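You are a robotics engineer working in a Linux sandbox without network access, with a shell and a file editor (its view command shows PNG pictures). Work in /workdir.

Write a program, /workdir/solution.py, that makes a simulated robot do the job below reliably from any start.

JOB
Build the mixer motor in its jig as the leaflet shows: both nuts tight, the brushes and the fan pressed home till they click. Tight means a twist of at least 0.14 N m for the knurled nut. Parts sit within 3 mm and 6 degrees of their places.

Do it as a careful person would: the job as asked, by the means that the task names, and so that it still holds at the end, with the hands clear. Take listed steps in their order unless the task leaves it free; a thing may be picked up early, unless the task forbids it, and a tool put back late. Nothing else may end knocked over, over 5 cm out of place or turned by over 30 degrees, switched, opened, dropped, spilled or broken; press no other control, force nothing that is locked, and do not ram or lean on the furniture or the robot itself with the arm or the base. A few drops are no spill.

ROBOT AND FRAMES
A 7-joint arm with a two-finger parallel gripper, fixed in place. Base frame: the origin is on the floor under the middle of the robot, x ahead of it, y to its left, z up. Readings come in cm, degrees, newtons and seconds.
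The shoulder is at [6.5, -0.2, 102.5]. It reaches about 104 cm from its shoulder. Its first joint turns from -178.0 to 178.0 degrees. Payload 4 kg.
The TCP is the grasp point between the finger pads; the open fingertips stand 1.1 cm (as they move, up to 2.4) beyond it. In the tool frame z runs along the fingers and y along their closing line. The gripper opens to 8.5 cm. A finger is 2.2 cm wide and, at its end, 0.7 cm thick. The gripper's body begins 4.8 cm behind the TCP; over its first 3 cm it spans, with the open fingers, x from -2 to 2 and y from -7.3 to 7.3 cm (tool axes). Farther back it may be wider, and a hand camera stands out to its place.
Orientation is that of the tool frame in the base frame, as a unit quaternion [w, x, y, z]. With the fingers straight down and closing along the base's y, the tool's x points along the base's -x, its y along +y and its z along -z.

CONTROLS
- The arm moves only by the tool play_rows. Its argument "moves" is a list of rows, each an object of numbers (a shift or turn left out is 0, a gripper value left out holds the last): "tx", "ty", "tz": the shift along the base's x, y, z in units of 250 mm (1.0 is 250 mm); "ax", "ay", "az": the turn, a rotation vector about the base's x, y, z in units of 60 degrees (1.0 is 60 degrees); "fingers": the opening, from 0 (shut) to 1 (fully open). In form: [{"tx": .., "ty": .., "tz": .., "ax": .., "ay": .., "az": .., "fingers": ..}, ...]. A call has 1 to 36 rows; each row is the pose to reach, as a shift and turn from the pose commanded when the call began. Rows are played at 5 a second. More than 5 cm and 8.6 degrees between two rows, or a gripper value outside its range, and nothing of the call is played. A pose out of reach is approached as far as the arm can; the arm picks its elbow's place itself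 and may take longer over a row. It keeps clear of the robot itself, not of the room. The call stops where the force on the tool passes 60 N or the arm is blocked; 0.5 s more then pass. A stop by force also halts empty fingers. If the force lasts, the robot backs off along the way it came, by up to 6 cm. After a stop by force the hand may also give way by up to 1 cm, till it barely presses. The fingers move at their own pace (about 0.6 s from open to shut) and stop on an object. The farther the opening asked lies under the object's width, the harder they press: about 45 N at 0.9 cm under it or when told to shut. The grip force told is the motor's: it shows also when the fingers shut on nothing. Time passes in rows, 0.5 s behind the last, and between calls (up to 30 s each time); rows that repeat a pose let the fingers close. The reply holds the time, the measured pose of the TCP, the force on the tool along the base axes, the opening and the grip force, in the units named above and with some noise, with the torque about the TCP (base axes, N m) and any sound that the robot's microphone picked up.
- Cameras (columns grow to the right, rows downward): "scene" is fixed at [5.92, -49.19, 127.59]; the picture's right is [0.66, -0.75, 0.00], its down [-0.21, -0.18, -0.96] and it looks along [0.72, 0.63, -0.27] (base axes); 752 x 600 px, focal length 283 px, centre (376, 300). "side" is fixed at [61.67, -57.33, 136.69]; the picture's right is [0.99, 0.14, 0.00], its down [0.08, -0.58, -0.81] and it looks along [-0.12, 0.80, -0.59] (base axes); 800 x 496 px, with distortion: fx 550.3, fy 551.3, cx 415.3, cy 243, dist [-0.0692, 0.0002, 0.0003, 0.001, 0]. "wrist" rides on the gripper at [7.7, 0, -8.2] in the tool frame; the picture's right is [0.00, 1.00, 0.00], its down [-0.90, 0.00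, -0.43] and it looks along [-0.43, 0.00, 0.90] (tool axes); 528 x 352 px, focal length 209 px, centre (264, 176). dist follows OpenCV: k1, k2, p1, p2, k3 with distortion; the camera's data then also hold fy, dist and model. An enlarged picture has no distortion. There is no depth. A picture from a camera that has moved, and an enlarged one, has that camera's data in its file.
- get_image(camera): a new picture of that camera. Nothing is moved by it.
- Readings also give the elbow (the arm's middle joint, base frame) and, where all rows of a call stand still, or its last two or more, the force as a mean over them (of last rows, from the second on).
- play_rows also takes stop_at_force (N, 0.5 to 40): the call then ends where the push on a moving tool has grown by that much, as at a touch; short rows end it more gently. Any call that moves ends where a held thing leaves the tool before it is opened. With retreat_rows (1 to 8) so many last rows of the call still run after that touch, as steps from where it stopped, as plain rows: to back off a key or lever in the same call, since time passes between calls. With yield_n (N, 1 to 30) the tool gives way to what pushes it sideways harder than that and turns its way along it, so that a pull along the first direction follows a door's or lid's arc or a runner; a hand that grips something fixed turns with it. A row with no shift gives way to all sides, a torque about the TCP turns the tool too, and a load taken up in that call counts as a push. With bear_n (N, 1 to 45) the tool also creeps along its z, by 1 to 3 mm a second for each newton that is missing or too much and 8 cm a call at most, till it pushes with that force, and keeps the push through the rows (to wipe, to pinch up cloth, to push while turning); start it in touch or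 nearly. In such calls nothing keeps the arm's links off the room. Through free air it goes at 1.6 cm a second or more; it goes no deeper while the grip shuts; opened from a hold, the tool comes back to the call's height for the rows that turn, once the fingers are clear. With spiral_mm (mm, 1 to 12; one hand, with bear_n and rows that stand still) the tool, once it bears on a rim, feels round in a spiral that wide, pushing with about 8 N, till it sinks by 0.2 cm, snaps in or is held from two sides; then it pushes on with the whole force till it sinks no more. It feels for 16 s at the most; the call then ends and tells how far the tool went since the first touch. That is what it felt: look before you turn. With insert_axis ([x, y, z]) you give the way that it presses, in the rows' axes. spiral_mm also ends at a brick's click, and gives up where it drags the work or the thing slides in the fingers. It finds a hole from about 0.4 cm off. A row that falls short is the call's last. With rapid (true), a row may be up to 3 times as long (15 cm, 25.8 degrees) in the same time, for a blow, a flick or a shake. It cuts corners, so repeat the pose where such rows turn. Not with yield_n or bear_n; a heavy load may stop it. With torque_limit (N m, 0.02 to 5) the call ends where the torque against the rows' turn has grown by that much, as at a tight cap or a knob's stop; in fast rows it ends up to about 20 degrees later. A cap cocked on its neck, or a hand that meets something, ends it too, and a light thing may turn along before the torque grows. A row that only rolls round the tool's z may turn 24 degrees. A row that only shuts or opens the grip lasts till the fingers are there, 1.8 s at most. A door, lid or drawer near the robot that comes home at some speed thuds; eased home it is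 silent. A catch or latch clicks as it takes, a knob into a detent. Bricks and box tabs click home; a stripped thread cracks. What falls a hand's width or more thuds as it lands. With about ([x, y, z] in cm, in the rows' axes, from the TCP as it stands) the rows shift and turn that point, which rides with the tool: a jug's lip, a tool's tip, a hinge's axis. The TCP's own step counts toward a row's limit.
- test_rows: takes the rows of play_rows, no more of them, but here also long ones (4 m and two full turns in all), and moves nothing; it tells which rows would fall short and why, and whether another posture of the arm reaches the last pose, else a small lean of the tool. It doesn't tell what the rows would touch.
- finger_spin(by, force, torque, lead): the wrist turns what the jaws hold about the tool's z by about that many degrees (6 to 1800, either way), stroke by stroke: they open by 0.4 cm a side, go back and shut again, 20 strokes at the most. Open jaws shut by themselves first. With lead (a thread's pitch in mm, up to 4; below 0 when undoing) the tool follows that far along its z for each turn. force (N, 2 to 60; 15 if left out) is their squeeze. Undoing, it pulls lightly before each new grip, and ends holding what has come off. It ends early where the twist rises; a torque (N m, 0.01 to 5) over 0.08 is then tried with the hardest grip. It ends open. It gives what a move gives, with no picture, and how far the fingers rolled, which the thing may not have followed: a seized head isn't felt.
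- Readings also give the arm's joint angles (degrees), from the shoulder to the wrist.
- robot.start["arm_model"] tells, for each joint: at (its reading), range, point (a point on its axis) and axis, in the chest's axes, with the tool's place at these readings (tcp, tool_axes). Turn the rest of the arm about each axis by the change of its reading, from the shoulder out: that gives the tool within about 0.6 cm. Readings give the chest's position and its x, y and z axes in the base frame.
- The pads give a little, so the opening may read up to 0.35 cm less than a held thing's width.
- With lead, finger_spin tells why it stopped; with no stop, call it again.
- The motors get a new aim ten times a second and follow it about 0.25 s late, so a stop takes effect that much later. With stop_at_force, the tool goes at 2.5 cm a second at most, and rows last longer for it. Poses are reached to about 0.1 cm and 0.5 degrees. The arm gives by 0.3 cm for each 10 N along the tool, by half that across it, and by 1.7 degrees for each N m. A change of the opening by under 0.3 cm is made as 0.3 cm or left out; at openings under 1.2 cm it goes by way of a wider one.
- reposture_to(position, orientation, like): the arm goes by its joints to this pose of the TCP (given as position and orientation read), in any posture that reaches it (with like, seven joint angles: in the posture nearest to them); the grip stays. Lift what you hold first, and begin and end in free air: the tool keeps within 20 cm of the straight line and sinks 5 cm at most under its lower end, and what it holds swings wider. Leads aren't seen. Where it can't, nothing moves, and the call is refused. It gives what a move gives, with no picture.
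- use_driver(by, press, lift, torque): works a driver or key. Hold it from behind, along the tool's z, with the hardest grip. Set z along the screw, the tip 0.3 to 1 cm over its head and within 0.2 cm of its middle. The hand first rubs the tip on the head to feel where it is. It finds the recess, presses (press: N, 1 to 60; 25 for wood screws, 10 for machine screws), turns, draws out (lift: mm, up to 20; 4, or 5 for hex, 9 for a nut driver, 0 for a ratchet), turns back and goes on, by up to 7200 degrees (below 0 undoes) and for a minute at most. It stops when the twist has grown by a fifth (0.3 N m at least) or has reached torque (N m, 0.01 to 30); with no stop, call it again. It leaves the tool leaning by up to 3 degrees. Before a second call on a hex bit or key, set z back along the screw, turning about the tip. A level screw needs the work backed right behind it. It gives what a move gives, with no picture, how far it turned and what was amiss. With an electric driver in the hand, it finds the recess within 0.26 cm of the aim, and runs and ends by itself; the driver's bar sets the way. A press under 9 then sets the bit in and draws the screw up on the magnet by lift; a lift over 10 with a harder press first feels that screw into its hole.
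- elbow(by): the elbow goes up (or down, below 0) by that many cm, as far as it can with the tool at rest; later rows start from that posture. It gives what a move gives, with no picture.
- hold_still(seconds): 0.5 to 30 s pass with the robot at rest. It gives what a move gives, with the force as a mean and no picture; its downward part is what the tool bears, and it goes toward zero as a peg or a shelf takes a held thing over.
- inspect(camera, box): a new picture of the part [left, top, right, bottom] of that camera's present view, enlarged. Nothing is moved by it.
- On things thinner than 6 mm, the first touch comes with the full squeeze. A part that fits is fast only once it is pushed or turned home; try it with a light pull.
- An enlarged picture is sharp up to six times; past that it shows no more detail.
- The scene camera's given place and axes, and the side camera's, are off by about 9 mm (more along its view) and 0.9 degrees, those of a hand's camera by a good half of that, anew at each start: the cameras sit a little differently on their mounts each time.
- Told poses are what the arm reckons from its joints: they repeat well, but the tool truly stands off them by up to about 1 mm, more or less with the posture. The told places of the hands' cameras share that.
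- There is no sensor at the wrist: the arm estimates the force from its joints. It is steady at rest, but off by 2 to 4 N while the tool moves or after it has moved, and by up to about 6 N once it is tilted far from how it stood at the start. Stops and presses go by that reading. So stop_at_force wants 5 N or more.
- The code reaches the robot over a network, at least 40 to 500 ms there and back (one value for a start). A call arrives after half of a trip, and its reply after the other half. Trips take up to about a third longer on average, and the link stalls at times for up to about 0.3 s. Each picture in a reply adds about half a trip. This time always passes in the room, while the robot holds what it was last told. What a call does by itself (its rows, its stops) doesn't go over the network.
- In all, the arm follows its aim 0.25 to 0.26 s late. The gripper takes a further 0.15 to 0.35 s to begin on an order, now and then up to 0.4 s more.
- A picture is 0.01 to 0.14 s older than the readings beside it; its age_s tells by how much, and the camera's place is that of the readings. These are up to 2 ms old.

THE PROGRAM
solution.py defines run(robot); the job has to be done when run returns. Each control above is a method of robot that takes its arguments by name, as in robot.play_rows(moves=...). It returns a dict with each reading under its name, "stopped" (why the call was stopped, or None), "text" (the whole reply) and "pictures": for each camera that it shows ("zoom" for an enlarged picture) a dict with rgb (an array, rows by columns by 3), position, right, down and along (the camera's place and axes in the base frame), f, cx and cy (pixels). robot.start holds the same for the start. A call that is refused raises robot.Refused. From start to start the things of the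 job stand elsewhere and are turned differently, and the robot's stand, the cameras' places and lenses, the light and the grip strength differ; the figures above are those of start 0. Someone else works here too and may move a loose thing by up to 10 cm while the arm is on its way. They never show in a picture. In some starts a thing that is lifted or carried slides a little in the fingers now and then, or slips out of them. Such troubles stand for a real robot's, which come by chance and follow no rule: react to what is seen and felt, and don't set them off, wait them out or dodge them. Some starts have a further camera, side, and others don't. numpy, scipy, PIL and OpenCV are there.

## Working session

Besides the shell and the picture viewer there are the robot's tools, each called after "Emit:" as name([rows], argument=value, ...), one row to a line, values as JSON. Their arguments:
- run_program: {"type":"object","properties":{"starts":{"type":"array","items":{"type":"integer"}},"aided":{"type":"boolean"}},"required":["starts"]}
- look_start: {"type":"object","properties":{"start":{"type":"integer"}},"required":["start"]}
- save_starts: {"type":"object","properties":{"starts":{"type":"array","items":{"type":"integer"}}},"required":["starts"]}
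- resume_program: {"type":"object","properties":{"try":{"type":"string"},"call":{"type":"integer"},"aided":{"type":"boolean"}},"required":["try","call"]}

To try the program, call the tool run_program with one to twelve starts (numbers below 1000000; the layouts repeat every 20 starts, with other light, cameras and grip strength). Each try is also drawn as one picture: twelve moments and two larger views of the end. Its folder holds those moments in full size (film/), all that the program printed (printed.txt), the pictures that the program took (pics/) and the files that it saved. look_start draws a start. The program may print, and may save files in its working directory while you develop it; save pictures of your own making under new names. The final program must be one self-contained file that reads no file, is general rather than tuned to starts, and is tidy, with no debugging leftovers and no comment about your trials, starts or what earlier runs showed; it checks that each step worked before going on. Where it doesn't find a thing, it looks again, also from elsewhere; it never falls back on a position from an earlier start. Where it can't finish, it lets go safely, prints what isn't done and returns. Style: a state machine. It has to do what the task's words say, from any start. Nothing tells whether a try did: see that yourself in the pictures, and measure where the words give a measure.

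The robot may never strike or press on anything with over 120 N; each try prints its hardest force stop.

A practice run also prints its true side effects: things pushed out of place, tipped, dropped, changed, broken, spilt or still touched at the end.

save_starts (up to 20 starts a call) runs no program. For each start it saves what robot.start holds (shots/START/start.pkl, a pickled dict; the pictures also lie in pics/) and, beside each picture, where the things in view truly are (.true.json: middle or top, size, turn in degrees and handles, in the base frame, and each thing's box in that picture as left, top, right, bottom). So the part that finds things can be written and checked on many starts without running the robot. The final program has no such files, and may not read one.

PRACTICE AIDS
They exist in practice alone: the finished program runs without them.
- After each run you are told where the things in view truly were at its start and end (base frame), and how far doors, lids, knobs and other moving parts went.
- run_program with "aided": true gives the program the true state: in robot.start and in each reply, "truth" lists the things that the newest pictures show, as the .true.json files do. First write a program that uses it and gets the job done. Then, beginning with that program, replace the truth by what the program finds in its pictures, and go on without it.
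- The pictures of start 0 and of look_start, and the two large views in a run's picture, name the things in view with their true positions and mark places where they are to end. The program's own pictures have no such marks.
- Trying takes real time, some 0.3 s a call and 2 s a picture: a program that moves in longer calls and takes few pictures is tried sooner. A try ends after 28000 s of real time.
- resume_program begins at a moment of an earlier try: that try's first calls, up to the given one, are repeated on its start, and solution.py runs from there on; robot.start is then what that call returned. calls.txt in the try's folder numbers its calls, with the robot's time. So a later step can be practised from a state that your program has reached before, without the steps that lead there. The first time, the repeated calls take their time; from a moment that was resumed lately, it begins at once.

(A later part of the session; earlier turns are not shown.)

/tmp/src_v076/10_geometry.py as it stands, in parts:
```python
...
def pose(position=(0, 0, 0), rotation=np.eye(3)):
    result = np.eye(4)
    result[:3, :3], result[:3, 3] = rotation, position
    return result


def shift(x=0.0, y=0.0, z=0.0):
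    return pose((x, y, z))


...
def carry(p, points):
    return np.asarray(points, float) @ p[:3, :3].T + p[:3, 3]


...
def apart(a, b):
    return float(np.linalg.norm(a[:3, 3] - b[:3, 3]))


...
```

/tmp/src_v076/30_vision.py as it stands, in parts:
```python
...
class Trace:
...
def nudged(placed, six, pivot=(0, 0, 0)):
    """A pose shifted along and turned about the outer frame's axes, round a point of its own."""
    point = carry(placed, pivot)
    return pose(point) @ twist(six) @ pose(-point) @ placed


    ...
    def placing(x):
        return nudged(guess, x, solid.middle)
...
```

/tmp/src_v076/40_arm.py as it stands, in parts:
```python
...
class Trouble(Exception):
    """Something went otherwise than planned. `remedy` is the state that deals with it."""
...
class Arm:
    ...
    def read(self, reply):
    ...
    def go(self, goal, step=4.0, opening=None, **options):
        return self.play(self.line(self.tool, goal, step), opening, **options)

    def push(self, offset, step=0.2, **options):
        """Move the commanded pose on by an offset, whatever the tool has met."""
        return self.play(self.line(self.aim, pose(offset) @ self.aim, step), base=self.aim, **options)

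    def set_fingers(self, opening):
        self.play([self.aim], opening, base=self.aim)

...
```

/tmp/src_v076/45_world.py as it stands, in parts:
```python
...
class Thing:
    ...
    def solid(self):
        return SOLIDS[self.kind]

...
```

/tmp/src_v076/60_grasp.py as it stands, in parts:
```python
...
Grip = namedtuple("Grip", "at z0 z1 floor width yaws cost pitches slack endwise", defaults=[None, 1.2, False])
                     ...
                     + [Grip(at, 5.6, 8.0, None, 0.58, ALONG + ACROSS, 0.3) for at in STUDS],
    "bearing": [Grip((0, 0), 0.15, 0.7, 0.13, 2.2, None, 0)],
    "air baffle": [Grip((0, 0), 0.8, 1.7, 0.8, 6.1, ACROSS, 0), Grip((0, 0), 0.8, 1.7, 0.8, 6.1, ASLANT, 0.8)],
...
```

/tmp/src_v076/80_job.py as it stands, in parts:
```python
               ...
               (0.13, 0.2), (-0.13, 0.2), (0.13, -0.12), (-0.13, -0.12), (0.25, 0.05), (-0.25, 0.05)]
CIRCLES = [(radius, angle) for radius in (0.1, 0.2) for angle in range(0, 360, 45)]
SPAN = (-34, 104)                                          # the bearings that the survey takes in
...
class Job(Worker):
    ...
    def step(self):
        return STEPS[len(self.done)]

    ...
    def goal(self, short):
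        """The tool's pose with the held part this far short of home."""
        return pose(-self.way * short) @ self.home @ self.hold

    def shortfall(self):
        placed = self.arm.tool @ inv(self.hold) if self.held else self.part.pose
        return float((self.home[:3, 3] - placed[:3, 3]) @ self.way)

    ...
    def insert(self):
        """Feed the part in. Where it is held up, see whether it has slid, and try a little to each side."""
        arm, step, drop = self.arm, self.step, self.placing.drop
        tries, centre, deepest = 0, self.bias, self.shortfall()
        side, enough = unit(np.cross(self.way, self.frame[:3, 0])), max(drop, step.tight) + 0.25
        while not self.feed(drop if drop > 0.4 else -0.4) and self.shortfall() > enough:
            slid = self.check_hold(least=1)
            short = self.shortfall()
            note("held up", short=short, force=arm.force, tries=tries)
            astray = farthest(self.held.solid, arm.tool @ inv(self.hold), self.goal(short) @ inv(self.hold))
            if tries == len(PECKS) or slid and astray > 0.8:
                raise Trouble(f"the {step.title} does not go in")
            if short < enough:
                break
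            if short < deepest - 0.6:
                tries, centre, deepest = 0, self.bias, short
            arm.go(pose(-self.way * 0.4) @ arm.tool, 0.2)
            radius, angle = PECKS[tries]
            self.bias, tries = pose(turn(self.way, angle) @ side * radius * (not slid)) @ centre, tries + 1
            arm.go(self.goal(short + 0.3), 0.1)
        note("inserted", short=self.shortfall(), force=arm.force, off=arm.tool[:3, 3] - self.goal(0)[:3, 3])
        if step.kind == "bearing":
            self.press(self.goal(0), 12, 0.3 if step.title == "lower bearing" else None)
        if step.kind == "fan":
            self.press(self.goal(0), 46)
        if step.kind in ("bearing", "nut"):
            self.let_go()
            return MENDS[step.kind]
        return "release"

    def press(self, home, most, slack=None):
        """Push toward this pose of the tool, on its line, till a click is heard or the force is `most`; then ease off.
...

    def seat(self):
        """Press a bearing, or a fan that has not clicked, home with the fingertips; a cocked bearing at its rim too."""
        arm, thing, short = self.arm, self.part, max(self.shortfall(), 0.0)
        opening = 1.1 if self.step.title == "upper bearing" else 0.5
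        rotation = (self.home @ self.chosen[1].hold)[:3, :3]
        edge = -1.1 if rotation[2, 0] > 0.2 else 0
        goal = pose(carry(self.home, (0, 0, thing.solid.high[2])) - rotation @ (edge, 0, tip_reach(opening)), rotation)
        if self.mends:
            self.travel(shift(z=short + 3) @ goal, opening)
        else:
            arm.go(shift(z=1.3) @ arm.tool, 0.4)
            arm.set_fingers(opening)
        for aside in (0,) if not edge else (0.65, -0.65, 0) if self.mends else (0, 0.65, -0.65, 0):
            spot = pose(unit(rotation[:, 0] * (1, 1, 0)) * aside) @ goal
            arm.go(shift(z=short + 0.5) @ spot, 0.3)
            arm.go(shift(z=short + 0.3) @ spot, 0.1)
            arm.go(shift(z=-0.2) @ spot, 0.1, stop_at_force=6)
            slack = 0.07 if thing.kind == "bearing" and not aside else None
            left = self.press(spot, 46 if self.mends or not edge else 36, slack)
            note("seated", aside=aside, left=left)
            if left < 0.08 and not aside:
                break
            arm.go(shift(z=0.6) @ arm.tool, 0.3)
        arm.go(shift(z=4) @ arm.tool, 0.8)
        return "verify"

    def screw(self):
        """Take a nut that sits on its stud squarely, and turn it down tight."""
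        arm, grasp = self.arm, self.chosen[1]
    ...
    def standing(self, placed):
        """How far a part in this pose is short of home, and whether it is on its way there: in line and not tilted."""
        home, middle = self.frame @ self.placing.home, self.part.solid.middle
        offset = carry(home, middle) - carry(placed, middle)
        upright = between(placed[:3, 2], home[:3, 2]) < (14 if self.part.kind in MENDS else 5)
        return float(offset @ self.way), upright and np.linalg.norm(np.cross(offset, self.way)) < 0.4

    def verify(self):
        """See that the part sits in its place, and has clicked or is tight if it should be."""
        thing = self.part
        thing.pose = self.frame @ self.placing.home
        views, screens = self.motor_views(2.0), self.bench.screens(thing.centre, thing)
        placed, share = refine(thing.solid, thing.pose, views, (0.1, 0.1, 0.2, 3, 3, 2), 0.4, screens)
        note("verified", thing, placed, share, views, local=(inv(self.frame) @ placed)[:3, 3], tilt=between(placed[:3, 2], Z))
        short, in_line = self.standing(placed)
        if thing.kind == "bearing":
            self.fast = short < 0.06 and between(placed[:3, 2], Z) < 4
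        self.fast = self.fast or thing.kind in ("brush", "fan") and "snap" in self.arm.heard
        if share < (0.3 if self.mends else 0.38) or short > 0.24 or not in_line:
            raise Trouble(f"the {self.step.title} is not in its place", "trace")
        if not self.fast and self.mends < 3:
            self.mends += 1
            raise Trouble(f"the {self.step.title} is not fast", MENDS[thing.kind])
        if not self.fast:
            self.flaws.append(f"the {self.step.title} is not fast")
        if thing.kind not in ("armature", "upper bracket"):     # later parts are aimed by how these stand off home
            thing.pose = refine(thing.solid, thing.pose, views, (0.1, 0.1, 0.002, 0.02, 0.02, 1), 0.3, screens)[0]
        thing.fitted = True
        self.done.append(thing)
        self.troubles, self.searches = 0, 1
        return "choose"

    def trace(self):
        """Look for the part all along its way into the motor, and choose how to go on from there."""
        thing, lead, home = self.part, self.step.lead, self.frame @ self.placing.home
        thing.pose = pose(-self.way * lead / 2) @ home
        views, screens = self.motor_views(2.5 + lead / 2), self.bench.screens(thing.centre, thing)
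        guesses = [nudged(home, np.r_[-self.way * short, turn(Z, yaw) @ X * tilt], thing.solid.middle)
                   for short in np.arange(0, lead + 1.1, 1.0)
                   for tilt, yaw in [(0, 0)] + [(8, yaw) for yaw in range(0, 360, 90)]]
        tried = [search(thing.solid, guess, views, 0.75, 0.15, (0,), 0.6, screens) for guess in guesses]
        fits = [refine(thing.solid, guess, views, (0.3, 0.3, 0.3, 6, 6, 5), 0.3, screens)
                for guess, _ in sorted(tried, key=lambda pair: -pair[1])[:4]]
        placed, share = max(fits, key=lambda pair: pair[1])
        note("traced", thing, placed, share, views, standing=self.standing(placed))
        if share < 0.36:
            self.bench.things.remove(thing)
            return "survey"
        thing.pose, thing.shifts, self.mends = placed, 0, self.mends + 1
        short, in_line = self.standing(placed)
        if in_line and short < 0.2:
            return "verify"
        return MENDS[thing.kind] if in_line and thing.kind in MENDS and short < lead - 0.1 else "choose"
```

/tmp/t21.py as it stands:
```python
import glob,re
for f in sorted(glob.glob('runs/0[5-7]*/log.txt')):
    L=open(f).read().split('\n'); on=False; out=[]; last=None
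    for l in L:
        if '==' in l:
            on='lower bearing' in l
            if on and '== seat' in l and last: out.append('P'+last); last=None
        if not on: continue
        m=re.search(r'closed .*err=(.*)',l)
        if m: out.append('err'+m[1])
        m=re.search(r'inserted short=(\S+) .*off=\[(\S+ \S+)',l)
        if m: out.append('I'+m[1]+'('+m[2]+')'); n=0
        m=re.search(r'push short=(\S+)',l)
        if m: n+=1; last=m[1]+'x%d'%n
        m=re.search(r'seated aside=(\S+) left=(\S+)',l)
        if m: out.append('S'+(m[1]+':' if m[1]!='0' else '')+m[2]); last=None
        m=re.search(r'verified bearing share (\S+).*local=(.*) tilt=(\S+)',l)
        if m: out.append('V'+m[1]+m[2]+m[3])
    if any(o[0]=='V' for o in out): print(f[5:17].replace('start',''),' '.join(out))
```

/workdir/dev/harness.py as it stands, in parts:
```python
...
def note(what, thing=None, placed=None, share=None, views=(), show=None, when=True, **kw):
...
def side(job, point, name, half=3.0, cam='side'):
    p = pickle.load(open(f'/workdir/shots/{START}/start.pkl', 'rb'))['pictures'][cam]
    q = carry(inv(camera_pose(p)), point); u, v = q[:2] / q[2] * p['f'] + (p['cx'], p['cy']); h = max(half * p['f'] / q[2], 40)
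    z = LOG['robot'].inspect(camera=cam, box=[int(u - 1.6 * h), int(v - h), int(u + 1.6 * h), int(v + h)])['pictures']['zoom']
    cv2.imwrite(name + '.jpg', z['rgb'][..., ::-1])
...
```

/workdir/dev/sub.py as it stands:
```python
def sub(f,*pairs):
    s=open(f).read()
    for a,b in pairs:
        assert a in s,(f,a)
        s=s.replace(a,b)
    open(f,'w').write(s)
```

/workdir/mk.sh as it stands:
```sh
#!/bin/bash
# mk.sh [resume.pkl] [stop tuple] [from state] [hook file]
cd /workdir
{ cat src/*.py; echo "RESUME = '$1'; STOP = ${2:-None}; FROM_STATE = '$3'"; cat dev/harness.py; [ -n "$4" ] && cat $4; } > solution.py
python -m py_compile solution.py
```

View /tmp/m1.png

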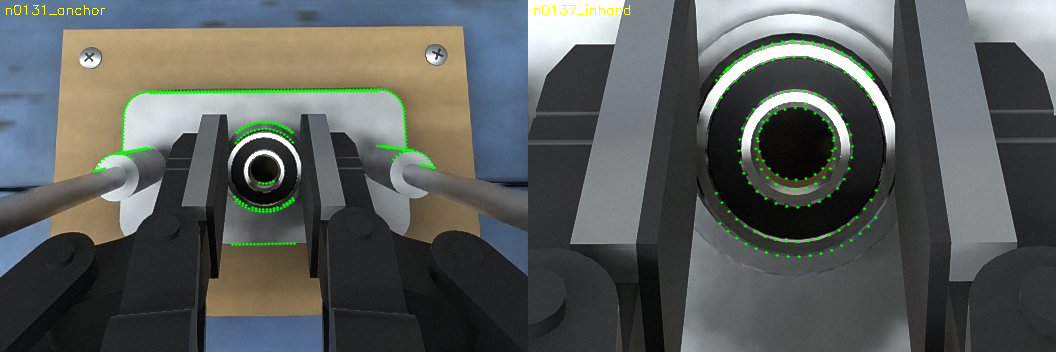

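View /tmp/m2.png

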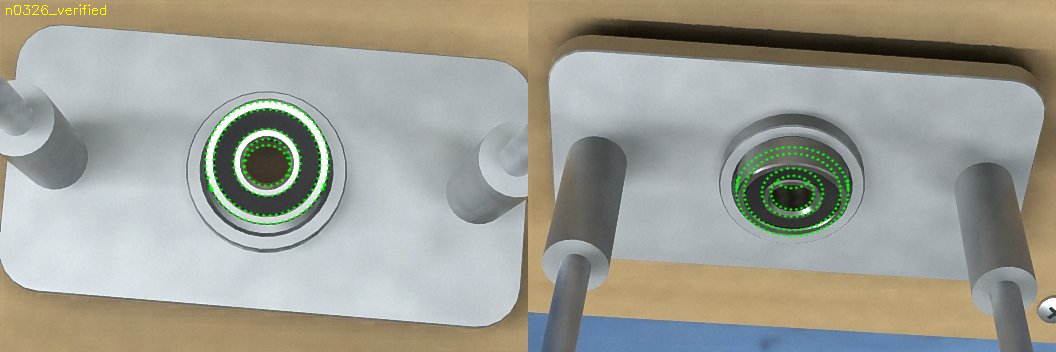

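```bash
cd /workdir && sed -i 's/on=False; out=\[\]; last=None/on=False; out=[]; last=None; n=0/' /tmp/t21.py; python /tmp/t21.py | cut -c1-190
```

```text
050_36/ err[-0.02  0.02  0.06] P0.26x22 S-0.00 V0.78[-0.02  0.    1.69]0.27
050_37/ err[ 0.05  0.05 -0.  ] I0.44(-0.03 -0.02) P0.27x23 S0.05 V0.78[-0.02 -0.01  1.68]0.44
050_38/ err[-0.06 -0.03  0.05] err[0.02 0.01 0.05] P0.32x20 S0.03 V0.77[-0.01  0.03  1.68]0.57
050_39/ err[ 0.07 -0.01  0.11] I0.39(-0.01 -0.03) P0.32x23 S0.01 V0.70[-0.   -0.02  1.84]0.88 S0.65:0.02 S-0.65:0.02 S0.03 V0.77[-0.    0.02  1.68]0.58
050_40/ err[0.02 0.01 0.04] I0.38(0.02 0.01) P0.19x13 S-0.02 V0.80[-0.   -0.    1.68]0.08
050_54/ err[ 0.   -0.03  0.35] err[-0.17  0.06  0.35] err[0.13 0.02 0.34] err[ 0.17 -0.01  0.18] err[ 0.02 -0.04  0.03] err[ 0.04  0.04 -0.  ] err[ 0.03 -0.03  0.01] err[-0.03  0.04  0.25] e
050_55/ err[ 0.04 -0.01  0.01] P0.28x22 S0.04 V0.83[-0.    0.02  1.67]0.63
050_62/ err[ 0.   -0.01 -0.03] I0.38(-0.02 -0.) P0.28x22 S0.00 V0.81[0.   0.04 1.68]0.68
050_63/ err[-0.02 -0.02  0.04] I0.42(-0.02 -0.04) P0.41x20 S0.01 V0.79[-0.01  0.03  1.68]0.52
050_64/ err[-0.01 -0.03  0.  ] I0.35(-0.01 -0.04) P0.26x6 S-0.02 V0.73[ 0.01 -0.01  1.66]1.11
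050_68/ err[ 0.01 -0.    0.04] P0.26x9 S0.06 V0.79[ 0.01 -0.03  1.69]0.42
050_69/ err[0.03 0.   0.05] P0.26x22 S0.01 V0.84[0.   0.02 1.67]1.28
052_101 err[ 0.01  0.   -0.01] P0.22x4 S-0.01 V0.79[-0.03 -0.02  1.69]0.89
052_102 err[-0.05 -0.01 -0.02] P0.32x22 S-0.03 V0.80[ 0.   -0.01  1.67]0.30
052_104 err[-0.03 -0.04 -0.02] I0.42(-0.01 -0.01) P0.31x22 S-0.04 V0.80[ 0.02 -0.02  1.67]0.76
052_105 err[0.03 0.   0.06] I0.39(-0.05 -0.02) P0.28x10 S-0.02 V0.76[-0.01 -0.05  1.69]0.65
052_106 err[ 0.02 -0.01 -0.02] I0.43(-0.04 -0.06) P0.38x23 S0.00 V0.80[ 0.02 -0.03  1.68]0.38
052_107 err[ 0.01  0.   -0.01] P-0.16x4 S-0.01 V0.78[-0.02  0.04  1.69]0.70
052_110 err[-0.01 -0.01 -0.04] P0.37x22 S0.07 V0.81[-0.02 -0.04  1.75]4.13 S0.65:0.01 S-0.65:-0.01 S-0.00 V0.79[-0.03 -0.03  1.69]0.65
052_111 err[-0.    0.    0.07] I0.35(0.02 0.02) P0.27x6 S0.01 V0.70[ 0.01 -0.    1.67]0.60
052_112 err[-0.04 -0.01 -0.04] P0.36x23 S0.37 S0.65:-0.01 S-0.65:0.00 S0.02 V0.77[ 0.01 -0.03  1.67]0.61
052_113 err[-0.05  0.03  0.02] I0.15(0.02 0.) P0.15x4 S0.26 S0.65:0.07 S-0.65:0.04 S0.04 V0.79[ 0.01 -0.02  1.68]0.52
052_114 err[-0.    0.06 -0.03] P0.40x23 S0.05 V0.78[ 0.01 -0.04  1.64]0.39
052_118 err[ 0.01 -0.05  0.03] P-0.08x4 S0.01 V0.75[0.   0.03 1.67]0.60
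054_200 err[-0.04 -0.03 -0.01] I0.42(0.06 0.04) P0.31x23 S-0.01 V0.76[-0.   -0.04  1.69]0.60
054_201 err[0.06 0.03 0.05] P0.29x20 S-0.03 V0.74[-0.01 -0.01  1.68]0.35
054_202 err[0.   0.08 0.02] P0.35x23 S0.02 V0.81[0.01 0.02 1.67]0.52
054_203 err[-0.01 -0.02  0.07] P0.28x9 S-0.04 V0.78[-0.03  0.03  1.66]0.69
054_204 err[-0.05 -0.04 -0.  ] err[ 0.02 -0.03  0.05] P0.05x4 S0.24 S0.65:0.00 S-0.65:-0.03 S-0.03 V0.74[ 0.01 -0.02  1.67]0.65
054_205 err[-0.04  0.02  0.1 ] I0.37(-0.06 -0.) P0.32x22 S0.02 V0.80[-0.02 -0.02  1.68]0.53
054_206 err[-0.    0.01 -0.01] P0.40x20 S0.06 V0.75[ 0.04 -0.    1.82]6.05 S0.65:0.05 S-0.65:0.05 S0.05 V0.78[0.02 0.03 1.68]0.62
054_207 err[0.   0.03 0.01] I0.42(-0.01 -0.03) P0.38x21 S0.04 V0.79[0.02 0.03 1.68]0.47
054_208 err[ 0.06 -0.02  0.02] I0.46(-0.02 -0.01) P0.41x22 S-0.03 V0.72[-0.02 -0.02  1.66]0.49
054_209 err[0.04 0.03 0.04] err[ 0.02 -0.05 -0.01] P-0.04x6 S0.03 V0.75[-0.    0.02  1.64]1.07
054_215 err[0.03 0.01 0.04] P0.30x20 S0.01 V0.74[0.02 0.04 1.76]4.72 S0.65:-0.04 S-0.65:-0.18 S-0.01 V0.73[0.03 0.05 1.71]0.67
054_216 err[0.   0.04 0.  ] P0.37x21 S0.03 V0.79[-0.   -0.02  1.68]0.40
060_307 err[ 0.02  0.01 -0.01] I0.42(-0.01 -0.06) P0.41x22 S0.05 V0.76[0.02 0.04 1.69]0.75
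060_314 err[-0.04 -0.01 -0.05] I0.42(-0.02 -0.) P0.42x21 S0.04 V0.76[ 0.02 -0.01  1.65]0.63
061_322 err[ 0.03 -0.02 -0.01] P0.34x21 S-0.03 V0.82[0.01 0.03 1.65]0.35
061_325 err[ 0.01 -0.03  0.02] P0.33x25 S0.07 V0.77[-0.   -0.    1.73]2.19
061_331 err[ 0.04 -0.01 -0.01] I0.42(-0.01 -0.05) P0.37x22 S-0.01 V0.76[-0.02  0.04  1.7 ]0.95
061_332 err[ 0.05 -0.01 -0.01] I0.40(-0.03 -0.05) P0.36x23 S-0.00 V0.75[-0.01 -0.03  1.68]0.54
061_333 err[-0.03 -0.   -0.06] I0.46(-0.01 -0.01) P0.41x22 S-0.00 V0.81[-0.   -0.02  1.66]0.33
061_335 err[-0.02 -0.01 -0.03] I0.40(-0.02 -0.03) P0.38x21 S0.02 V0.78[ 0.   -0.03  1.67]0.39
061_336 err[-0.   -0.09  0.09] P0.32x24 S-0.06 V0.76[-0.   -0.03  1.66]0.48
061_337 err[0.02 0.04 0.04] P0.41x23 S-0.01 V0.80[ 0.   -0.04  1.68]0.80
061_338 err[ 0.03 -0.03 -0.02] P0.35x21 S0.04 V0.79[0.02 0.01 1.68]0.59
061_339 err[ 0.06 -0.   -0.03] I0.42(-0.01 -0.02) P0.31x25 S-0.05 V0.82[-0.01  0.04  1.67]0.77
071_340 err[ 0.01  0.03 -0.01] P0.34x21 S0.00 V0.81[ 0.02 -0.02  1.63]0.49
071_341 err[-0.02  0.06  0.02] I0.44(0.04 0.) P0.41x21 S0.26 S0.65:0.06 S-0.65:0.10 S0.03 V0.78[ 0.02 -0.04  1.69]0.87
071_343 err[-0.03  0.01  0.03] err[-0.   -0.02  0.05] I0.27(0.01 0.01) P0.12x6 S0.02 V0.78[-0.01  0.03  1.67]0.40
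071_344 err[-0.01  0.04  0.05] P0.29x14 S0.01 V0.72[ 0.02 -0.02  1.67]0.58
072_360 err[-0.01 -0.01 -0.01] P0.30x21 S-0.03 V0.77[ 0.03 -0.01  1.66]0.34
072_362 err[-0.01 -0.02  0.01] P0.39x22 S0.25 S0.65:0.10 S-0.65:0.00 S0.03 V0.79[0.   0.   1.68]0.52
072_365 err[0.   0.03 0.04] P0.33x23 S0.04 V0.79[0.01 0.02 1.68]0.15
072_366 err[ 0.03 -0.01  0.03] P0.31x23 S0.02 V0.79[-0.03  0.03  1.67]0.51
072_367 err[ 0.04 -0.01 -0.06] I0.43(-0.03 -0.02) P0.34x22 S-0.02 V0.75[-0.01  0.01  1.68]0.35
072_368 err[-0.02 -0.02 -0.02] I0.41(-0.06 -0.01) P0.41x21 S0.03 V0.78[-0.02 -0.    1.69]0.56
072_369 err[ 0.01 -0.02  0.01] I0.39(-0.02 -0.04) P0.32x21 S0.01 V0.81[-0.04 -0.03  1.69]1.45
072_370 err[ 0.01 -0.    0.05] I0.44(-0.03 -0.02) P0.36x21 S0.04 V0.78[-0.01 -0.03  1.68]0.63
072_374 err[ 0.03 -0.02  0.03] P0.31x23 S0.01 V0.80[0.04 0.01 1.69]0.18
072_377 err[0.07 0.04 0.11] I0.41(-0.03 -0.01) P0.22x8 S-0.01 V0.78[-0.02 -0.04  1.69]0.54
073_205 err[-0.03 -0.    0.03] I0.39(-0.02 -0.03) P0.33x23 S0.01 V0.80[-0.02 -0.01  1.69]0.32
073_307 err[-0.    0.07  0.05] err[-0.01  0.01 -0.03] I0.44(0.01 0.02) P0.43x23 S0.36 S0.65:0.10 S-0.65:0.06 S0.03 V0.77[-0.    0.01  1.68]0.49
073_314 err[0.04 0.03 0.05] I0.41(-0.01 -0.03) P0.26x6 S-0.01 V0.76[ 0.01 -0.04  1.63]0.45
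073_332 err[-0.04  0.03  0.01] I0.19(-0.01 -0.01) P0.19x4 S-0.03 V0.74[-0.01 -0.03  1.69]0.37
073_335 err[ 0.05 -0.    0.03] P0.39x21 S0.04 V0.78[-0.01  0.02  1.7 ]1.27
073_338 err[ 0.01 -0.02  0.  ] P0.39x21 S0.05 V0.80[0.01 0.01 1.68]0.48
073_360 err[-0.02  0.05  0.06] I0.25(-0.04 -0.) P0.22x3 S-0.02 V0.78[0.03 0.   1.66]0.45
073_365 err[-0.01  0.    0.  ] P0.38x22 S0.03 V0.82[0.   0.01 1.68]0.23
077_403 err[-0.05  0.02 -0.03] P0.36x23 S0.01 V0.77[0.   0.04 1.68]0.81
077_405 err[-0.06  0.02 -0.06] P0.47x22 S0.41 S0.65:0.55 S-0.65:0.19 S0.34 V0.63[ 0.   -0.13  1.76]2.85 S0.65:0.51 S-0.65:0.17 S0.33 V0.65[-0.   -0.11  1.76]2.35
```

```bash
cd /workdir && sed -i "s/'lower bearing' in l/'upper bearing' in l/" /tmp/t21.py; python /tmp/t21.py | sed 's/err\[[^]]*\]//g' | awk '{printf "%s | ", substr($0,9)} NR%2==0{print ""}' | cut -c1-200; cat dev/sub.py
```

```text
 P2.83x5 S-0.05 V0.79[ 0.02 -0.03 15.51]0.50 |  I2.61(0.02 0.1) P2.59x5 S-0.05 V0.74[ 0.   -0.02 15.44]1.32 | 
 I2.75(0.06 0.04) P2.69x6 S-0.05 V0.76[-0.02  0.04 15.51]0.87 |  I2.82(-0.02 -0.01) P2.79x5 S-0.03 V0.75[-0.05 -0.03 15.46]1.94 | 
 I2.84(0.08 0.07) P2.82x5 S-0.08 V0.82[ 0.01 -0.04 15.5 ]0.26 |  P2.76x6 S-0.12 V0.77[ 0.04 -0.05 15.46]1.15 | 
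 I2.79(0.02 0.1) P2.71x5 S-0.01 V0.69[-0.1  -0.08 15.51]1.35 |  I2.79(0.05 0.04) P2.80x5 S-0.04 V0.80[ 0.01  0.02 15.5 ]1.24 | 
 P2.75x5 S-0.08 V0.73[ 0.06 -0.04 15.48]1.17 |  I2.75(0.09 0.03) P2.75x5 S-0.05 V0.82[-0.01 -0.02 15.51]0.74 | 
 I2.81(0.01 0.1) P2.81x5 S-0.08 V0.82[-0.01  0.03 15.52]1.02 |  P2.75x6 S-0.03 V0.79[-0.   -0.02 15.48]0.49 | 
 P2.77x5 S-0.15 V0.80[-0.01 -0.02 15.49]1.58 |  I2.82(0.05 0.04) P2.71x6 S-0.09 V0.79[ 0.02 -0.04 15.5 ]0.96 | 
 I2.47(0.05 0.05) P2.44x4 S-0.06 V0.83[-0.   -0.   15.47]0.64 |  I2.68(0.04 0.01) P2.69x4 S-0.08 V0.84[ 0.01 -0.02 15.48]1.77 | 
 I2.86(0.05 0.07) P2.85x5 S-0.09 V0.70[ 0.03 -0.   15.48]1.51 |  I2.80(0.05 0.02) P2.76x6 S-0.04 V0.73[ 0.06 -0.09 15.49]1.19 | 
 I2.70(0.03 0.04) P2.68x5 S-0.03 V0.76[-0.06 -0.03 15.5 ]0.90 |  I2.77(0.04 0.08) P2.75x4 S-0.05 V0.71[-0.09  0.05 15.47]1.22 | 
 I2.83(0.01 0.03) P2.81x5 S-0.09 V0.73[ 0.05 -0.   15.47]1.43 |  I0.73(0.05 0.03) P0.70x4 S-0.08 V0.80[-0.05 -0.06 15.5 ]1.02 | 
 I2.82(0.07 0.04) P2.83x4 S-0.09 V0.76[ 0.05 -0.01 15.5 ]1.24 |  P2.81x5 S0.00 V0.78[ 0.03  0.07 15.5 ]1.32 | 
 I2.84(-0.01 -0.02) P2.79x5 S-0.10 V0.77[-0.02 -0.07 15.49]1.00 |  P2.87x5 S-0.11 V0.64[-0.03 -0.02 15.46]0.54 | 
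 P2.77x4 S-0.06 V0.81[ 0.02  0.02 15.47]0.19 |  I2.73(0.07 0.) P2.68x5 S-0.02 V0.83[-0.02  0.06 15.47]1.34 | 
 P2.67x4 S-0.08 V0.76[-0.02  0.04 15.5 ]1.24 |  I2.53(0.06 0.1) P2.53x4 S-0.13 V0.63[-0.   -0.03 15.45]1.05 | 
 I2.76(0.07 0.17) P2.76x4 S-0.13 V0.82[-0.02  0.   15.48]1.48 |  P2.82x5 S-0.05 V0.80[-0.03  0.05 15.48]1.92 | 
 I2.78(0.12 0.1) P2.73x6 S-0.04 V0.71[-0.13  0.01 15.53]1.81 |  P2.47x5 S-0.04 V0.77[ 0.06  0.03 15.5 ]1.25 | 
 I2.76(0.06 0.17) P2.75x5 S-0.05 V0.79[-0.01  0.04 15.49]0.88 |  P2.84x6 S-0.05 V0.82[-0.01 -0.03 15.47]2.31 | 
 I2.68(-0.04 -0.02) P2.67x4 S-0.08 V0.71[-0.03  0.02 15.52]1.77 |   P2.68x4 S-0.08 V0.78[ 0.05 -0.02 15.48]2.42 | 
 P2.77x6 S-0.08 V0.81[ 0.03 -0.04 15.5 ]1.46 |  I2.81(0.01 0.05) P2.77x4 S-0.03 V0.71[ 0.1   0.   15.48]0.79 | 
 I2.81(0.02 0.11) P2.79x5 S-0.08 V0.69[-0.06 -0.01 15.47]0.42 |  P2.81x4 S-0.06 V0.81[ 0.03  0.03 15.5 ]0.34 | 
 I2.57(0.01 0.02) P2.56x5 S-0.12 V0.83[-0.    0.02 15.46]0.64 |  I2.78(-0.01 -0.) P2.78x5 S-0.07 V0.81[-0.03  0.02 15.47]1.11 | 
 I2.69(0.02 0.05) P2.67x4 S0.05 V0.78[ 0.02  0.02 15.5 ]0.07 |  I2.80(0.07 0.07) P2.78x5 S-0.02 V0.80[-0.03  0.01 15.51]0.14 | 
 P2.81x4 S-0.11 V0.76[-0.04 -0.01 15.47]1.40 |  I2.84(0.07 0.02) P2.86x4 S-0.14 V0.77[-0.02  0.01 15.46]0.59 | 
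 P2.66x4 S-0.07 V0.77[ 0.02 -0.03 15.5 ]0.58 |  P2.85x5 S-0.02 V0.76[ 0.02 -0.01 15.51]0.35 | 
 P2.84x5 S-0.08 V0.78[ 0.    0.04 15.5 ]2.91 |  P2.77x5 S-0.11 V0.71[ 0.02 -0.   15.45]0.64 | 
 P2.67x5 S-0.03 V0.76[-0.01  0.04 15.49]0.52 |  I2.80(0.07 0.07) P2.79x5 S-0.06 V0.81[ 0.02 -0.05 15.5 ]0.94 | 
 I2.85(0.04 0.04) P2.82x4 S-0.04 V0.72[-0.   -0.   15.49]0.56 |  I2.84(0.07 0.01) P2.84x5 S-0.06 V0.79[ 0.01 -0.03 15.48]1.23 | 
 I2.85(-0.03 -0.03) P2.83x5 S-0.07 V0.76[ 0.01 -0.01 15.49]0.32 |  I2.81(0.04 0.02) P2.81x4 S-0.02 V0.84[-0.01  0.01 15.47]1.61 | 
 I2.37(0.03 0.07) P2.36x6 S-0.06 V0.81[ 0.02  0.01 15.47]1.60 |  P2.71x5 S-0.10 V0.77[ 0.01 -0.04 15.48]0.68 | 
 I2.77(0.01 0.01) P2.76x4 S-0.05 V0.83[-0.01 -0.02 15.46]1.56 |   I2.86(0.04 0.02) P2.86x4 S-0.08 V0.79[-0.01  0.02 15.48]1.29 | 
 I2.84(0.05 0.08) P2.83x5 S-0.04 V0.84[ 0.01  0.02 15.46]1.58 | 
def sub(f,*pairs):
    s=open(f).read()
    for a,b in pairs:
        assert a in s,(f,a)
        s=s.replace(a,b)
    open(f,'w').write(s)
```

```bash
cd /workdir && cat > /tmp/e1.py <<'E'
import sys; sys.path.insert(0,'dev')
from sub import sub
sub('src/60_grasp.py',('"bearing": [Grip((0, 0), 0.15, 0.7, 0.13, 2.2, None, 0)]','"bearing": [Grip((0, 0), 0.15, 0.7, 0.19, 2.2, None, 0)]'))
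sub('src/80_job.py',
('CIRCLES = [(radius, angle) for radius in (0.1, 0.2) for angle in range(0, 360, 45)]',
 'CIRCLES = [(radius, angle) for radius in (0.1, 0.2) for angle in range(0, 360, 45)] + [(0, 0)] * 2'),
('''        if step.kind == "bearing":
            self.press(self.goal(0), 12, 0.3 if step.title == "lower bearing" else None)
        if step.kind == "fan":
            self.press(self.goal(0), 46)
''','''        if step.title == "lower bearing" and self.press(self.goal(0), 12, 0.3) > 0.3:
            arm.go(self.goal(self.shortfall() + 0.03), 0.1)
        if step.title in ("upper bearing", "fan"):
            self.press(self.goal(0), 46 if step.kind == "fan" else 12)
'''),
('''    def seat(self):
''','''    def wipe(self, goal):
        """With a light touch, draw a bearing that rides on its seat's edge toward the middle and its own low side."""
        arm, placed, home = self.arm, self.part.pose, self.frame @ self.placing.home
        top = (0, 0, self.part.solid.high[2])
        spot = pose(carry(placed, top) - carry(home, top)) @ goal
        stroke = (1.2 * (home[:3, 3] - placed[:3, 3]) + 2 * placed[:3, 2]) * (1, 1, 0)
        arm.go(shift(z=0.7) @ spot, 0.3)
        arm.go(shift(z=-0.4) @ spot, 0.1, stop_at_force=6)
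        arm.push(-0.25 * Z)
        note("wipe", stroke=stroke, force=arm.force, at=arm.tool[:3, 3] - goal[:3, 3])
        arm.push(stroke - 0.15 * Z, 0.05)
        note("wiped", force=arm.force, at=arm.tool[:3, 3] - goal[:3, 3])
        arm.go(shift(z=0.6) @ arm.tool, 0.3)

    def seat(self):
'''),
('''            arm.set_fingers(opening)
        for aside in (0,) if not edge else (0.65, -0.65, 0) if self.mends else (0, 0.65, -0.65, 0):
''','''            arm.set_fingers(opening)
        if edge and self.mends and short > 0.1:
            self.wipe(goal)
        for aside in (0,) if not edge else (0.65, -0.65, 0) if self.mends else (0, 0.65, -0.65, 0):
'''),
('''            arm.go(shift(z=0.6) @ arm.tool, 0.3)
        arm.go(shift(z=4) @ arm.tool, 0.8)
        return "verify"
''','''            arm.go(shift(z=0.6) @ arm.tool, 0.3)
        arm.go(shift(z=4) @ arm.tool, 0.8)
        if thing.kind == "bearing" and left > 0.16:
            raise Trouble(f"the {self.step.title} does not go home", "trace")
        return "verify"
'''),
('''                   for tilt, yaw in [(0, 0)] + [(8, yaw) for yaw in range(0, 360, 90)]]
''','''                   for tilt, yaw in [(0, 0), *itertools.product(tilts, range(0, 360, 90 // len(tilts)))]]
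'''),
('''        guesses = [nudged(home, np.r_[-self.way * short''','''        tilts = (10, 20) if self.step.title == "lower bearing" else (8,)
        guesses = [nudged(home, np.r_[-self.way * short'''),
('''        short, in_line = self.standing(placed)
        if in_line and short < 0.2:
''','''        short, in_line = self.standing(placed)
        if self.step.title == "lower bearing" and apart(placed, home) < 1.3:
            return "seat"
        if in_line and short < 0.2:
'''))
E
python /tmp/e1.py && ls runs/077_start405/*_1_*.pkl runs/077_start403/*_1_*.pkl && cat > /tmp/h1.py <<'E'
def hook(job, state):
    job.arm.read(job.arm.robot.start); job.arm.aim = job.arm.tool
    job.bench.things = [t for t in job.bench.things if t.kind != 'upper bracket']
    return 'trace'
E
sed -n 276,284p runs/076_start403/calls.txt
```

```text
runs/077_start403/s0138_1_choose.pkl
runs/077_start403/s0142_1_pick.pkl
runs/077_start403/s0142_1_plan.pkl
runs/077_start403/s0151_1_bring.pkl
runs/077_start403/s0154_1_aim.pkl
runs/077_start403/s0163_1_insert.pkl
runs/077_start403/s0189_1_seat.pkl
runs/077_start403/s0203_1_verify.pkl
runs/077_start405/s0114_1_choose.pkl
runs/077_start405/s0118_1_pick.pkl
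runs/077_start405/s0118_1_plan.pkl
runs/077_start405/s0127_1_bring.pkl
runs/077_start405/s0129_1_aim.pkl
runs/077_start405/s0137_1_insert.pkl
runs/077_start405/s0162_1_seat.pkl
runs/077_start405/s0252_1_verify.pkl
runs/077_start405/s0257_1_seat.pkl
runs/077_start405/s0321_1_verify.pkl
276 474.9 s play_rows
277 475.0 s inspect
278 489.0 s play_rows
279 495.5 s play_rows
280 496.8 s play_rows
281 501.1 s play_rows
282 502.5 s play_rows
283 502.5 s inspect
284 508.7 s play_rows
```

```bash
cd /workdir && ./mk.sh "077_start405/s0252_1_verify.pkl 077_start403/s0203_1_verify.pkl" 1 "" /tmp/h1.py
```

```text
(no output)
```

Emit:
resume_program(try="077_start405", call=252)

```text
start 405: the program ran to its end; ended at 810 s after 306 calls; force stops 1, the hardest at 60 N; side effects: none; picture: runs/078_start405/film.png
truly, at the start (base frame, cm): lower bracket middle [41.2, 60.5, 80.3], turned 128.0 degrees; sealed bearing middle [50.1, 28.8, 73.7], turned -54.0 degrees; mixer armature middle [25.2, 64.6, 73.8], turned -149.0 degrees; air baffle middle [30.4, 52.4, 72.8], turned 67.0 degrees; field coil middle [22.7, 40.9, 75.6], turned 92.0 degrees; upper bracket middle [58.4, 34.6, 73.7], turned -72.0 degrees; sealed bearing middle [53.6, 23.9, 73.7], turned -54.0 degrees; spacer sleeve middle [69.1, 35.5, 74.1], turned -17.0 degrees; spacer sleeve middle [59.3, 6.3, 74.1], turned 33.0 degrees; knurled nut middle [59.9, 11.6, 72.8], turned -49.0 degrees; carbon brush middle [69.3, 30.8, 72.7], turned -53.0 degrees; knurled nut middle [60.5, 44.1, 72.8], turned 42.0 degrees; carbon brush middle [70.2, 20.6, 72.7], turned -33.0 degrees; cooling fan middle [43.0, 47.6, 72.8], turned -117.0 degrees; parts board middle [50.8, 21.9, 73.0], turned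 -54.0 degrees
truly, at the end (base frame, cm): lower bracket middle [38.7, 38.7, 81.3], turned 135.0 degrees; sealed bearing middle [38.7, 38.7, 75.1], turned -47.0 degrees; mixer armature middle [25.2, 64.6, 73.8], turned -149.0 degrees; air baffle middle [30.4, 52.4, 72.8], turned 67.0 degrees; field coil middle [22.7, 40.9, 75.6], turned 92.0 degrees; upper bracket middle [58.4, 34.6, 73.7], turned -72.0 degrees; sealed bearing middle [53.6, 23.9, 73.7], turned -54.0 degrees; spacer sleeve middle [69.1, 35.5, 74.1], turned -17.0 degrees; spacer sleeve middle [59.3, 6.3, 74.1], turned 33.0 degrees; knurled nut middle [59.9, 11.6, 72.8], turned -49.0 degrees; carbon brush middle [69.3, 30.8, 72.7], turned -53.0 degrees; knurled nut middle [60.5, 44.1, 72.8], turned 42.0 degrees; carbon brush middle [70.2, 20.6, 72.7], turned -33.0 degrees; cooling fan middle [43.0, 47.6, 72.8], turned -117.0 degrees; parts board middle [50.8, 21.9, 73.0], turned -54.0 degrees; leaflet middle [69.0, 58.0, 85.3], turned -46.0 degrees
done 2 choose the lower bearing does not go home
```

Emit:
resume_program(try="076_start403", call=280)

```text
start 403: the program ran to its end; ended at 786 s after 197 calls; force stops 0; side effects: none; picture: runs/079_start403/film.png
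truly, at the start (base frame, cm): lower bracket middle [20.1, 60.5, 80.3], turned -160.0 degrees; sealed bearing middle [46.5, 38.8, 73.7], turned -45.0 degrees; mixer armature middle [37.5, 59.9, 73.8], turned 75.0 degrees; air baffle middle [5.9, 68.6, 72.8], turned -45.0 degrees; field coil middle [43.4, 67.3, 75.6], turned 142.0 degrees; upper bracket middle [42.4, 52.0, 73.7], turned -149.0 degrees; sealed bearing middle [50.8, 34.5, 73.7], turned -45.0 degrees; spacer sleeve middle [19.5, 50.3, 74.1], turned -149.0 degrees; spacer sleeve middle [33.4, 36.5, 74.1], turned -144.0 degrees; knurled nut middle [24.2, 49.5, 72.8], turned -159.0 degrees; carbon brush middle [59.4, 37.2, 72.7], turned -50.0 degrees; knurled nut middle [62.6, 46.0, 72.8], turned -173.0 degrees; carbon brush middle [66.2, 43.6, 72.7], turned -30.0 degrees; cooling fan middle [56.3, 18.0, 72.8], turned -105.0 degrees; drilled block middle [18.2, 74.8, 73.2], turned -45.0 degrees
truly, at the end (base frame, cm): lower bracket middle [35.2, 49.4, 81.3], turned 135.0 degrees; sealed bearing middle [35.2, 49.4, 75.1], turned -71.0 degrees; mixer armature middle [37.5, 59.9, 73.8], turned 75.0 degrees; air baffle middle [5.9, 68.6, 72.8], turned -45.0 degrees; field coil middle [43.4, 67.3, 75.6], turned 142.0 degrees; upper bracket middle [50.6, 53.9, 73.7], turned -151.0 degrees; sealed bearing middle [50.8, 34.5, 73.7], turned -45.0 degrees; spacer sleeve middle [19.5, 50.3, 74.1], turned -149.0 degrees; spacer sleeve middle [33.4, 36.5, 74.1], turned -144.0 degrees; knurled nut middle [24.2, 49.5, 72.8], turned -159.0 degrees; carbon brush middle [59.4, 37.2, 72.7], turned -50.0 degrees; knurled nut middle [62.6, 46.0, 72.8], turned -173.0 degrees; carbon brush middle [66.2, 43.6, 72.7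], turned -30.0 degrees; cooling fan middle [56.3, 18.0, 72.8], turned -105.0 degrees; parts board middle [48.3, 32.1, 73.0], turned -45.0 degrees; leaflet middle [58.1, 73.5, 85.3], turned -44.0 degrees
done 2 choose the part slipped out of the fingers
```

```bash
cd /workdir && cat runs/078_*/log.txt runs/079_*/log.txt | sed 's/ sound=.*//' | grep -v anchor | cut -c1-170 | head -90
```

```text
[252] == trace lower bearing t=0
[257] traced bearing share 0.72 at [39.03 39.02 75.26] moved [0.1  0.11 0.02] rot [11.06 -8.8  -5.42] standing=[0.22 0.  ]
[257] == seat lower bearing t=5
[261] wipe stroke=[-0.51 -0.57  0.  ] force=[ 0.5 -0.3  8.2] at=[0.08 0.14 0.44]
[262] wiped force=[2.1 0.9 7.8] at=[-0.35 -0.38  0.25]
[266] push short=0.58 off=[-0.    0.04  0.  ] force=[0.9 0.1 4. ]
[267] push short=0.58 off=[-0.05 -0.05 -0.  ] force=[-0.9 -2.8  9.4]
[268] push short=0.58 off=[-0.05 -0.04 -0.  ] force=[-0.2 -3.2 12.4]
[269] push short=0.57 off=[-0.03 -0.06 -0.  ] force=[ 1.  -3.7 16.2]
[270] push short=0.55 off=[-0.01 -0.08 -0.  ] force=[-1.7 -4.5 20.7]
[271] push short=0.55 off=[-0.   -0.09 -0.  ] force=[-1.4 -4.5 23.6]
[272] push short=0.54 off=[-0.   -0.08 -0.  ] force=[-3.6 -5.4 29.2]
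[273] push short=0.54 off=[ 0.01 -0.07 -0.  ] force=[-3.4 -5.3 32.1]
[274] push short=0.53 off=[ 0.01 -0.06 -0.  ] force=[-5.4 -6.  37.8]
[275] push short=0.53 off=[ 0.01 -0.06 -0.  ] force=[-6.2 -7.1 41.6]
[276] push short=0.52 off=[ 0.02 -0.05 -0.  ] force=[-7.6 -8.9 47.3]
[277] push short=0.52 off=[ 0.02 -0.04 -0.  ] force=[-7.8 -7.7 48.3]
[278] push short=0.51 off=[ 0.02 -0.04 -0.  ] force=[-8.1 -8.1 50.1]
[279] seated aside=0.65 left=0.51
[283] push short=0.25 off=[ 0.01 -0.03 -0.  ] force=[0.8 0.3 3.6]
[284] push short=0.24 off=[-0.01 -0.03 -0.  ] force=[0.6 0.2 5.1]
[285] push short=0.19 off=[-0.    0.02  0.  ] force=[-0.5 -2.  12.9]
[286] push short=0.19 off=[-0.    0.02  0.  ] force=[-1.5 -3.2 16.9]
[287] push short=0.18 off=[-0.    0.02  0.  ] force=[-3.3 -5.1 21.4]
[288] push short=0.18 off=[-0.    0.02  0.  ] force=[-3.8 -7.6 27.2]
[289] push short=0.17 off=[-0.    0.02  0.  ] force=[-4.4 -8.6 31.2]
[290] push short=0.17 off=[-0.    0.03  0.  ] force=[ -5.6 -10.1  37. ]
[291] push short=0.16 off=[0.01 0.03 0.  ] force=[ -6.5 -11.1  40.9]
[292] push short=0.16 off=[0.01 0.04 0.  ] force=[ -7.8 -12.7  46.6]
[293] push short=0.16 off=[0.01 0.03 0.  ] force=[ -9.1 -14.2  49.2]
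[294] seated aside=-0.65 left=0.16
[298] push short=0.41 off=[-0.    0.01  0.  ] force=[ 2.  -0.4  3.3]
[299] push short=0.40 off=[-0.01 -0.02 -0.  ] force=[ 0.7 -2.   8. ]
[300] push short=0.36 off=[ 0.07 -0.03  0.  ] force=[-0.5 -1.4 12.7]
[301] push short=0.35 off=[ 0.09 -0.04  0.  ] force=[-1.9 -1.5 16.8]
[302] push short=0.34 off=[ 0.09 -0.06  0.  ] force=[-5.1 -3.  21.1]
[303] push short=0.33 off=[ 0.09 -0.07  0.  ] force=[-6.3 -6.  27.7]
[304] push short=0.33 off=[ 0.09 -0.06  0.  ] force=[-8.6 -5.1 30.6]
[305] push short=0.32 off=[ 0.09 -0.05  0.  ] force=[-11.1  -5.3  36. ]
[306] push short=0.31 off=[ 0.09 -0.05  0.  ] force=[-12.8  -5.4  39.5]
[307] push short=0.31 off=[ 0.09 -0.04  0.  ] force=[-13.9  -7.   45.2]
[308] push short=0.31 off=[ 0.09 -0.04  0.  ] force=[-16.3  -7.6  47.9]
[309] push short=0.32 off=[0.15 0.05 0.  ] force=[-18.6  -8.4  50.5]
[310] push short=0.32 off=[ 0.17 -0.02  0.  ] force=[-20.6  -8.4  51.2]
[311] push short=0.32 off=[ 0.11 -0.07  0.  ] force=[-20.9  -7.5  49. ]
[312] push short=0.32 off=[ 0.03 -0.09 -0.  ] force=[-21.   -7.3  48.9]
[313] push short=0.32 off=[-0.04 -0.05 -0.  ] force=[-19.9  -6.2  48.1]
[314] push short=0.32 off=[-0.07  0.02 -0.  ] force=[-19.9  -6.4  48.3]
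[315] push short=0.32 off=[-0.03  0.09  0.  ] force=[-19.5  -7.4  50.2]
[316] push short=0.32 off=[0.04 0.1  0.  ] force=[-20.5  -8.6  51. ]
[317] push short=0.33 off=[0.18 0.1  0.  ] force=[-21.1  -8.9  49.7]
[318] push short=0.33 off=[ 0.21 -0.04  0.  ] force=[-24.7 -10.2  51.2]
[319] push short=0.30 off=[ 0.1  -0.15  0.  ] force=[-23.6  -8.   48.5]
[320] push short=0.29 off=[-0.07 -0.19 -0.  ] force=[-23.4  -5.8  47.6]
[321] push short=0.29 off=[-0.08 -0.17 -0.  ] force=[-22.9  -5.   48.7]
[322] push short=0.29 off=[-0.21 -0.1  -0.  ] force=[-20.1  -3.5  47.4]
[323] push short=0.29 off=[-0.2 -0.1 -0. ] force=[-18.3  -1.7  48.3]
[324] push short=0.28 off=[-0.22  0.01 -0.  ] force=[-16.1  -1.8  47.8]
[325] push short=0.28 off=[-0.14  0.13 -0.  ] force=[-15.8  -3.2  49.9]
[326] push short=0.29 off=[0.02 0.16 0.  ] force=[-14.5  -3.5  47.9]
[327] push short=0.29 off=[ 0.03 -0.04  0.  ] force=[-14.9  -4.3  50. ]
[328] push short=0.29 off=[ 0.03 -0.04  0.  ] force=[-15.7  -3.5  49.8]
[329] seated aside=0 left=0.29
[331] TROUBLE in seat: the lower bearing does not go home 
[331] == trace lower bearing t=76
[336] traced bearing share 0.71 at [39.03 39.01 75.26] moved [0.09 0.09 0.01] rot [ 9.85 -9.94  4.24] standing=[0.21 1.  ]
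[336] == seat lower bearing t=81
[340] wipe stroke=[-0.51 -0.54  0.  ] force=[-0.7 -1.4  9.4] at=[0.07 0.11 0.43]
[341] wiped force=[0.6 0.4 6.8] at=[-0.47 -0.47  0.22]
[345] push short=0.57 off=[0.05 0.04 0.  ] force=[ 0.4 -0.4  3.2]
[346] push short=0.57 off=[-0.04 -0.05 -0.  ] force=[ 0.2 -1.5  7. ]
[347] push short=0.56 off=[-0.03 -0.04 -0.  ] force=[ 0.  -1.8 10.9]
[348] push short=0.55 off=[-0.03 -0.04 -0.  ] force=[-1.2 -3.3 16.2]
[349] push short=0.55 off=[-0.03 -0.03 -0.  ] force=[-2.  -4.5 20.1]
[350] push short=0.55 off=[-0.02 -0.03 -0.  ] force=[-1.6 -4.3 23.2]
[351] push short=0.54 off=[-0.02 -0.02 -0.  ] force=[-2.8 -5.8 28.9]
[352] push short=0.53 off=[-0.01 -0.02 -0.  ] force=[-3.8 -6.9 32.6]
[353] push short=0.53 off=[-0.01 -0.02 -0.  ] force=[-4.2 -9.6 38.3]
[354] push short=0.52 off=[-0.01 -0.01 -0.  ] force=[-6.  -9.8 42. ]
[355] push short=0.52 off=[-0.   -0.01 -0.  ] force=[ -6.2 -10.2  47.1]
[356] push short=0.52 off=[-0.  0. -0.] force=[ -6.5 -10.7  49.2]
[357] seated aside=0.65 left=0.52
[361] push short=0.28 off=[ 0.03 -0.02  0.  ] force=[ 1.8 -0.2  2.3]
[362] push short=0.27 off=[ 0.04 -0.03  0.  ] force=[ 0.4 -1.2  7. ]
[363] push short=0.21 off=[0.04 0.   0.  ] force=[-2.  -1.9 12.5]
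[364] push short=0.21 off=[0.04 0.01 0.  ] force=[-2.7 -2.6 16.3]
[365] push short=0.20 off=[0.04 0.   0.  ] force=[-4.5 -4.4 20.6]
[366] push short=0.20 off=[0.05 0.01 0.  ] force=[-5.8 -6.3 26.6]
[367] push short=0.19 off=[0.05 0.01 0.  ] force=[-6.7 -7.4 30.4]
[368] push short=0.19 off=[0.04 0.01 0.  ] force=[-10.   -9.2  37.1]
```

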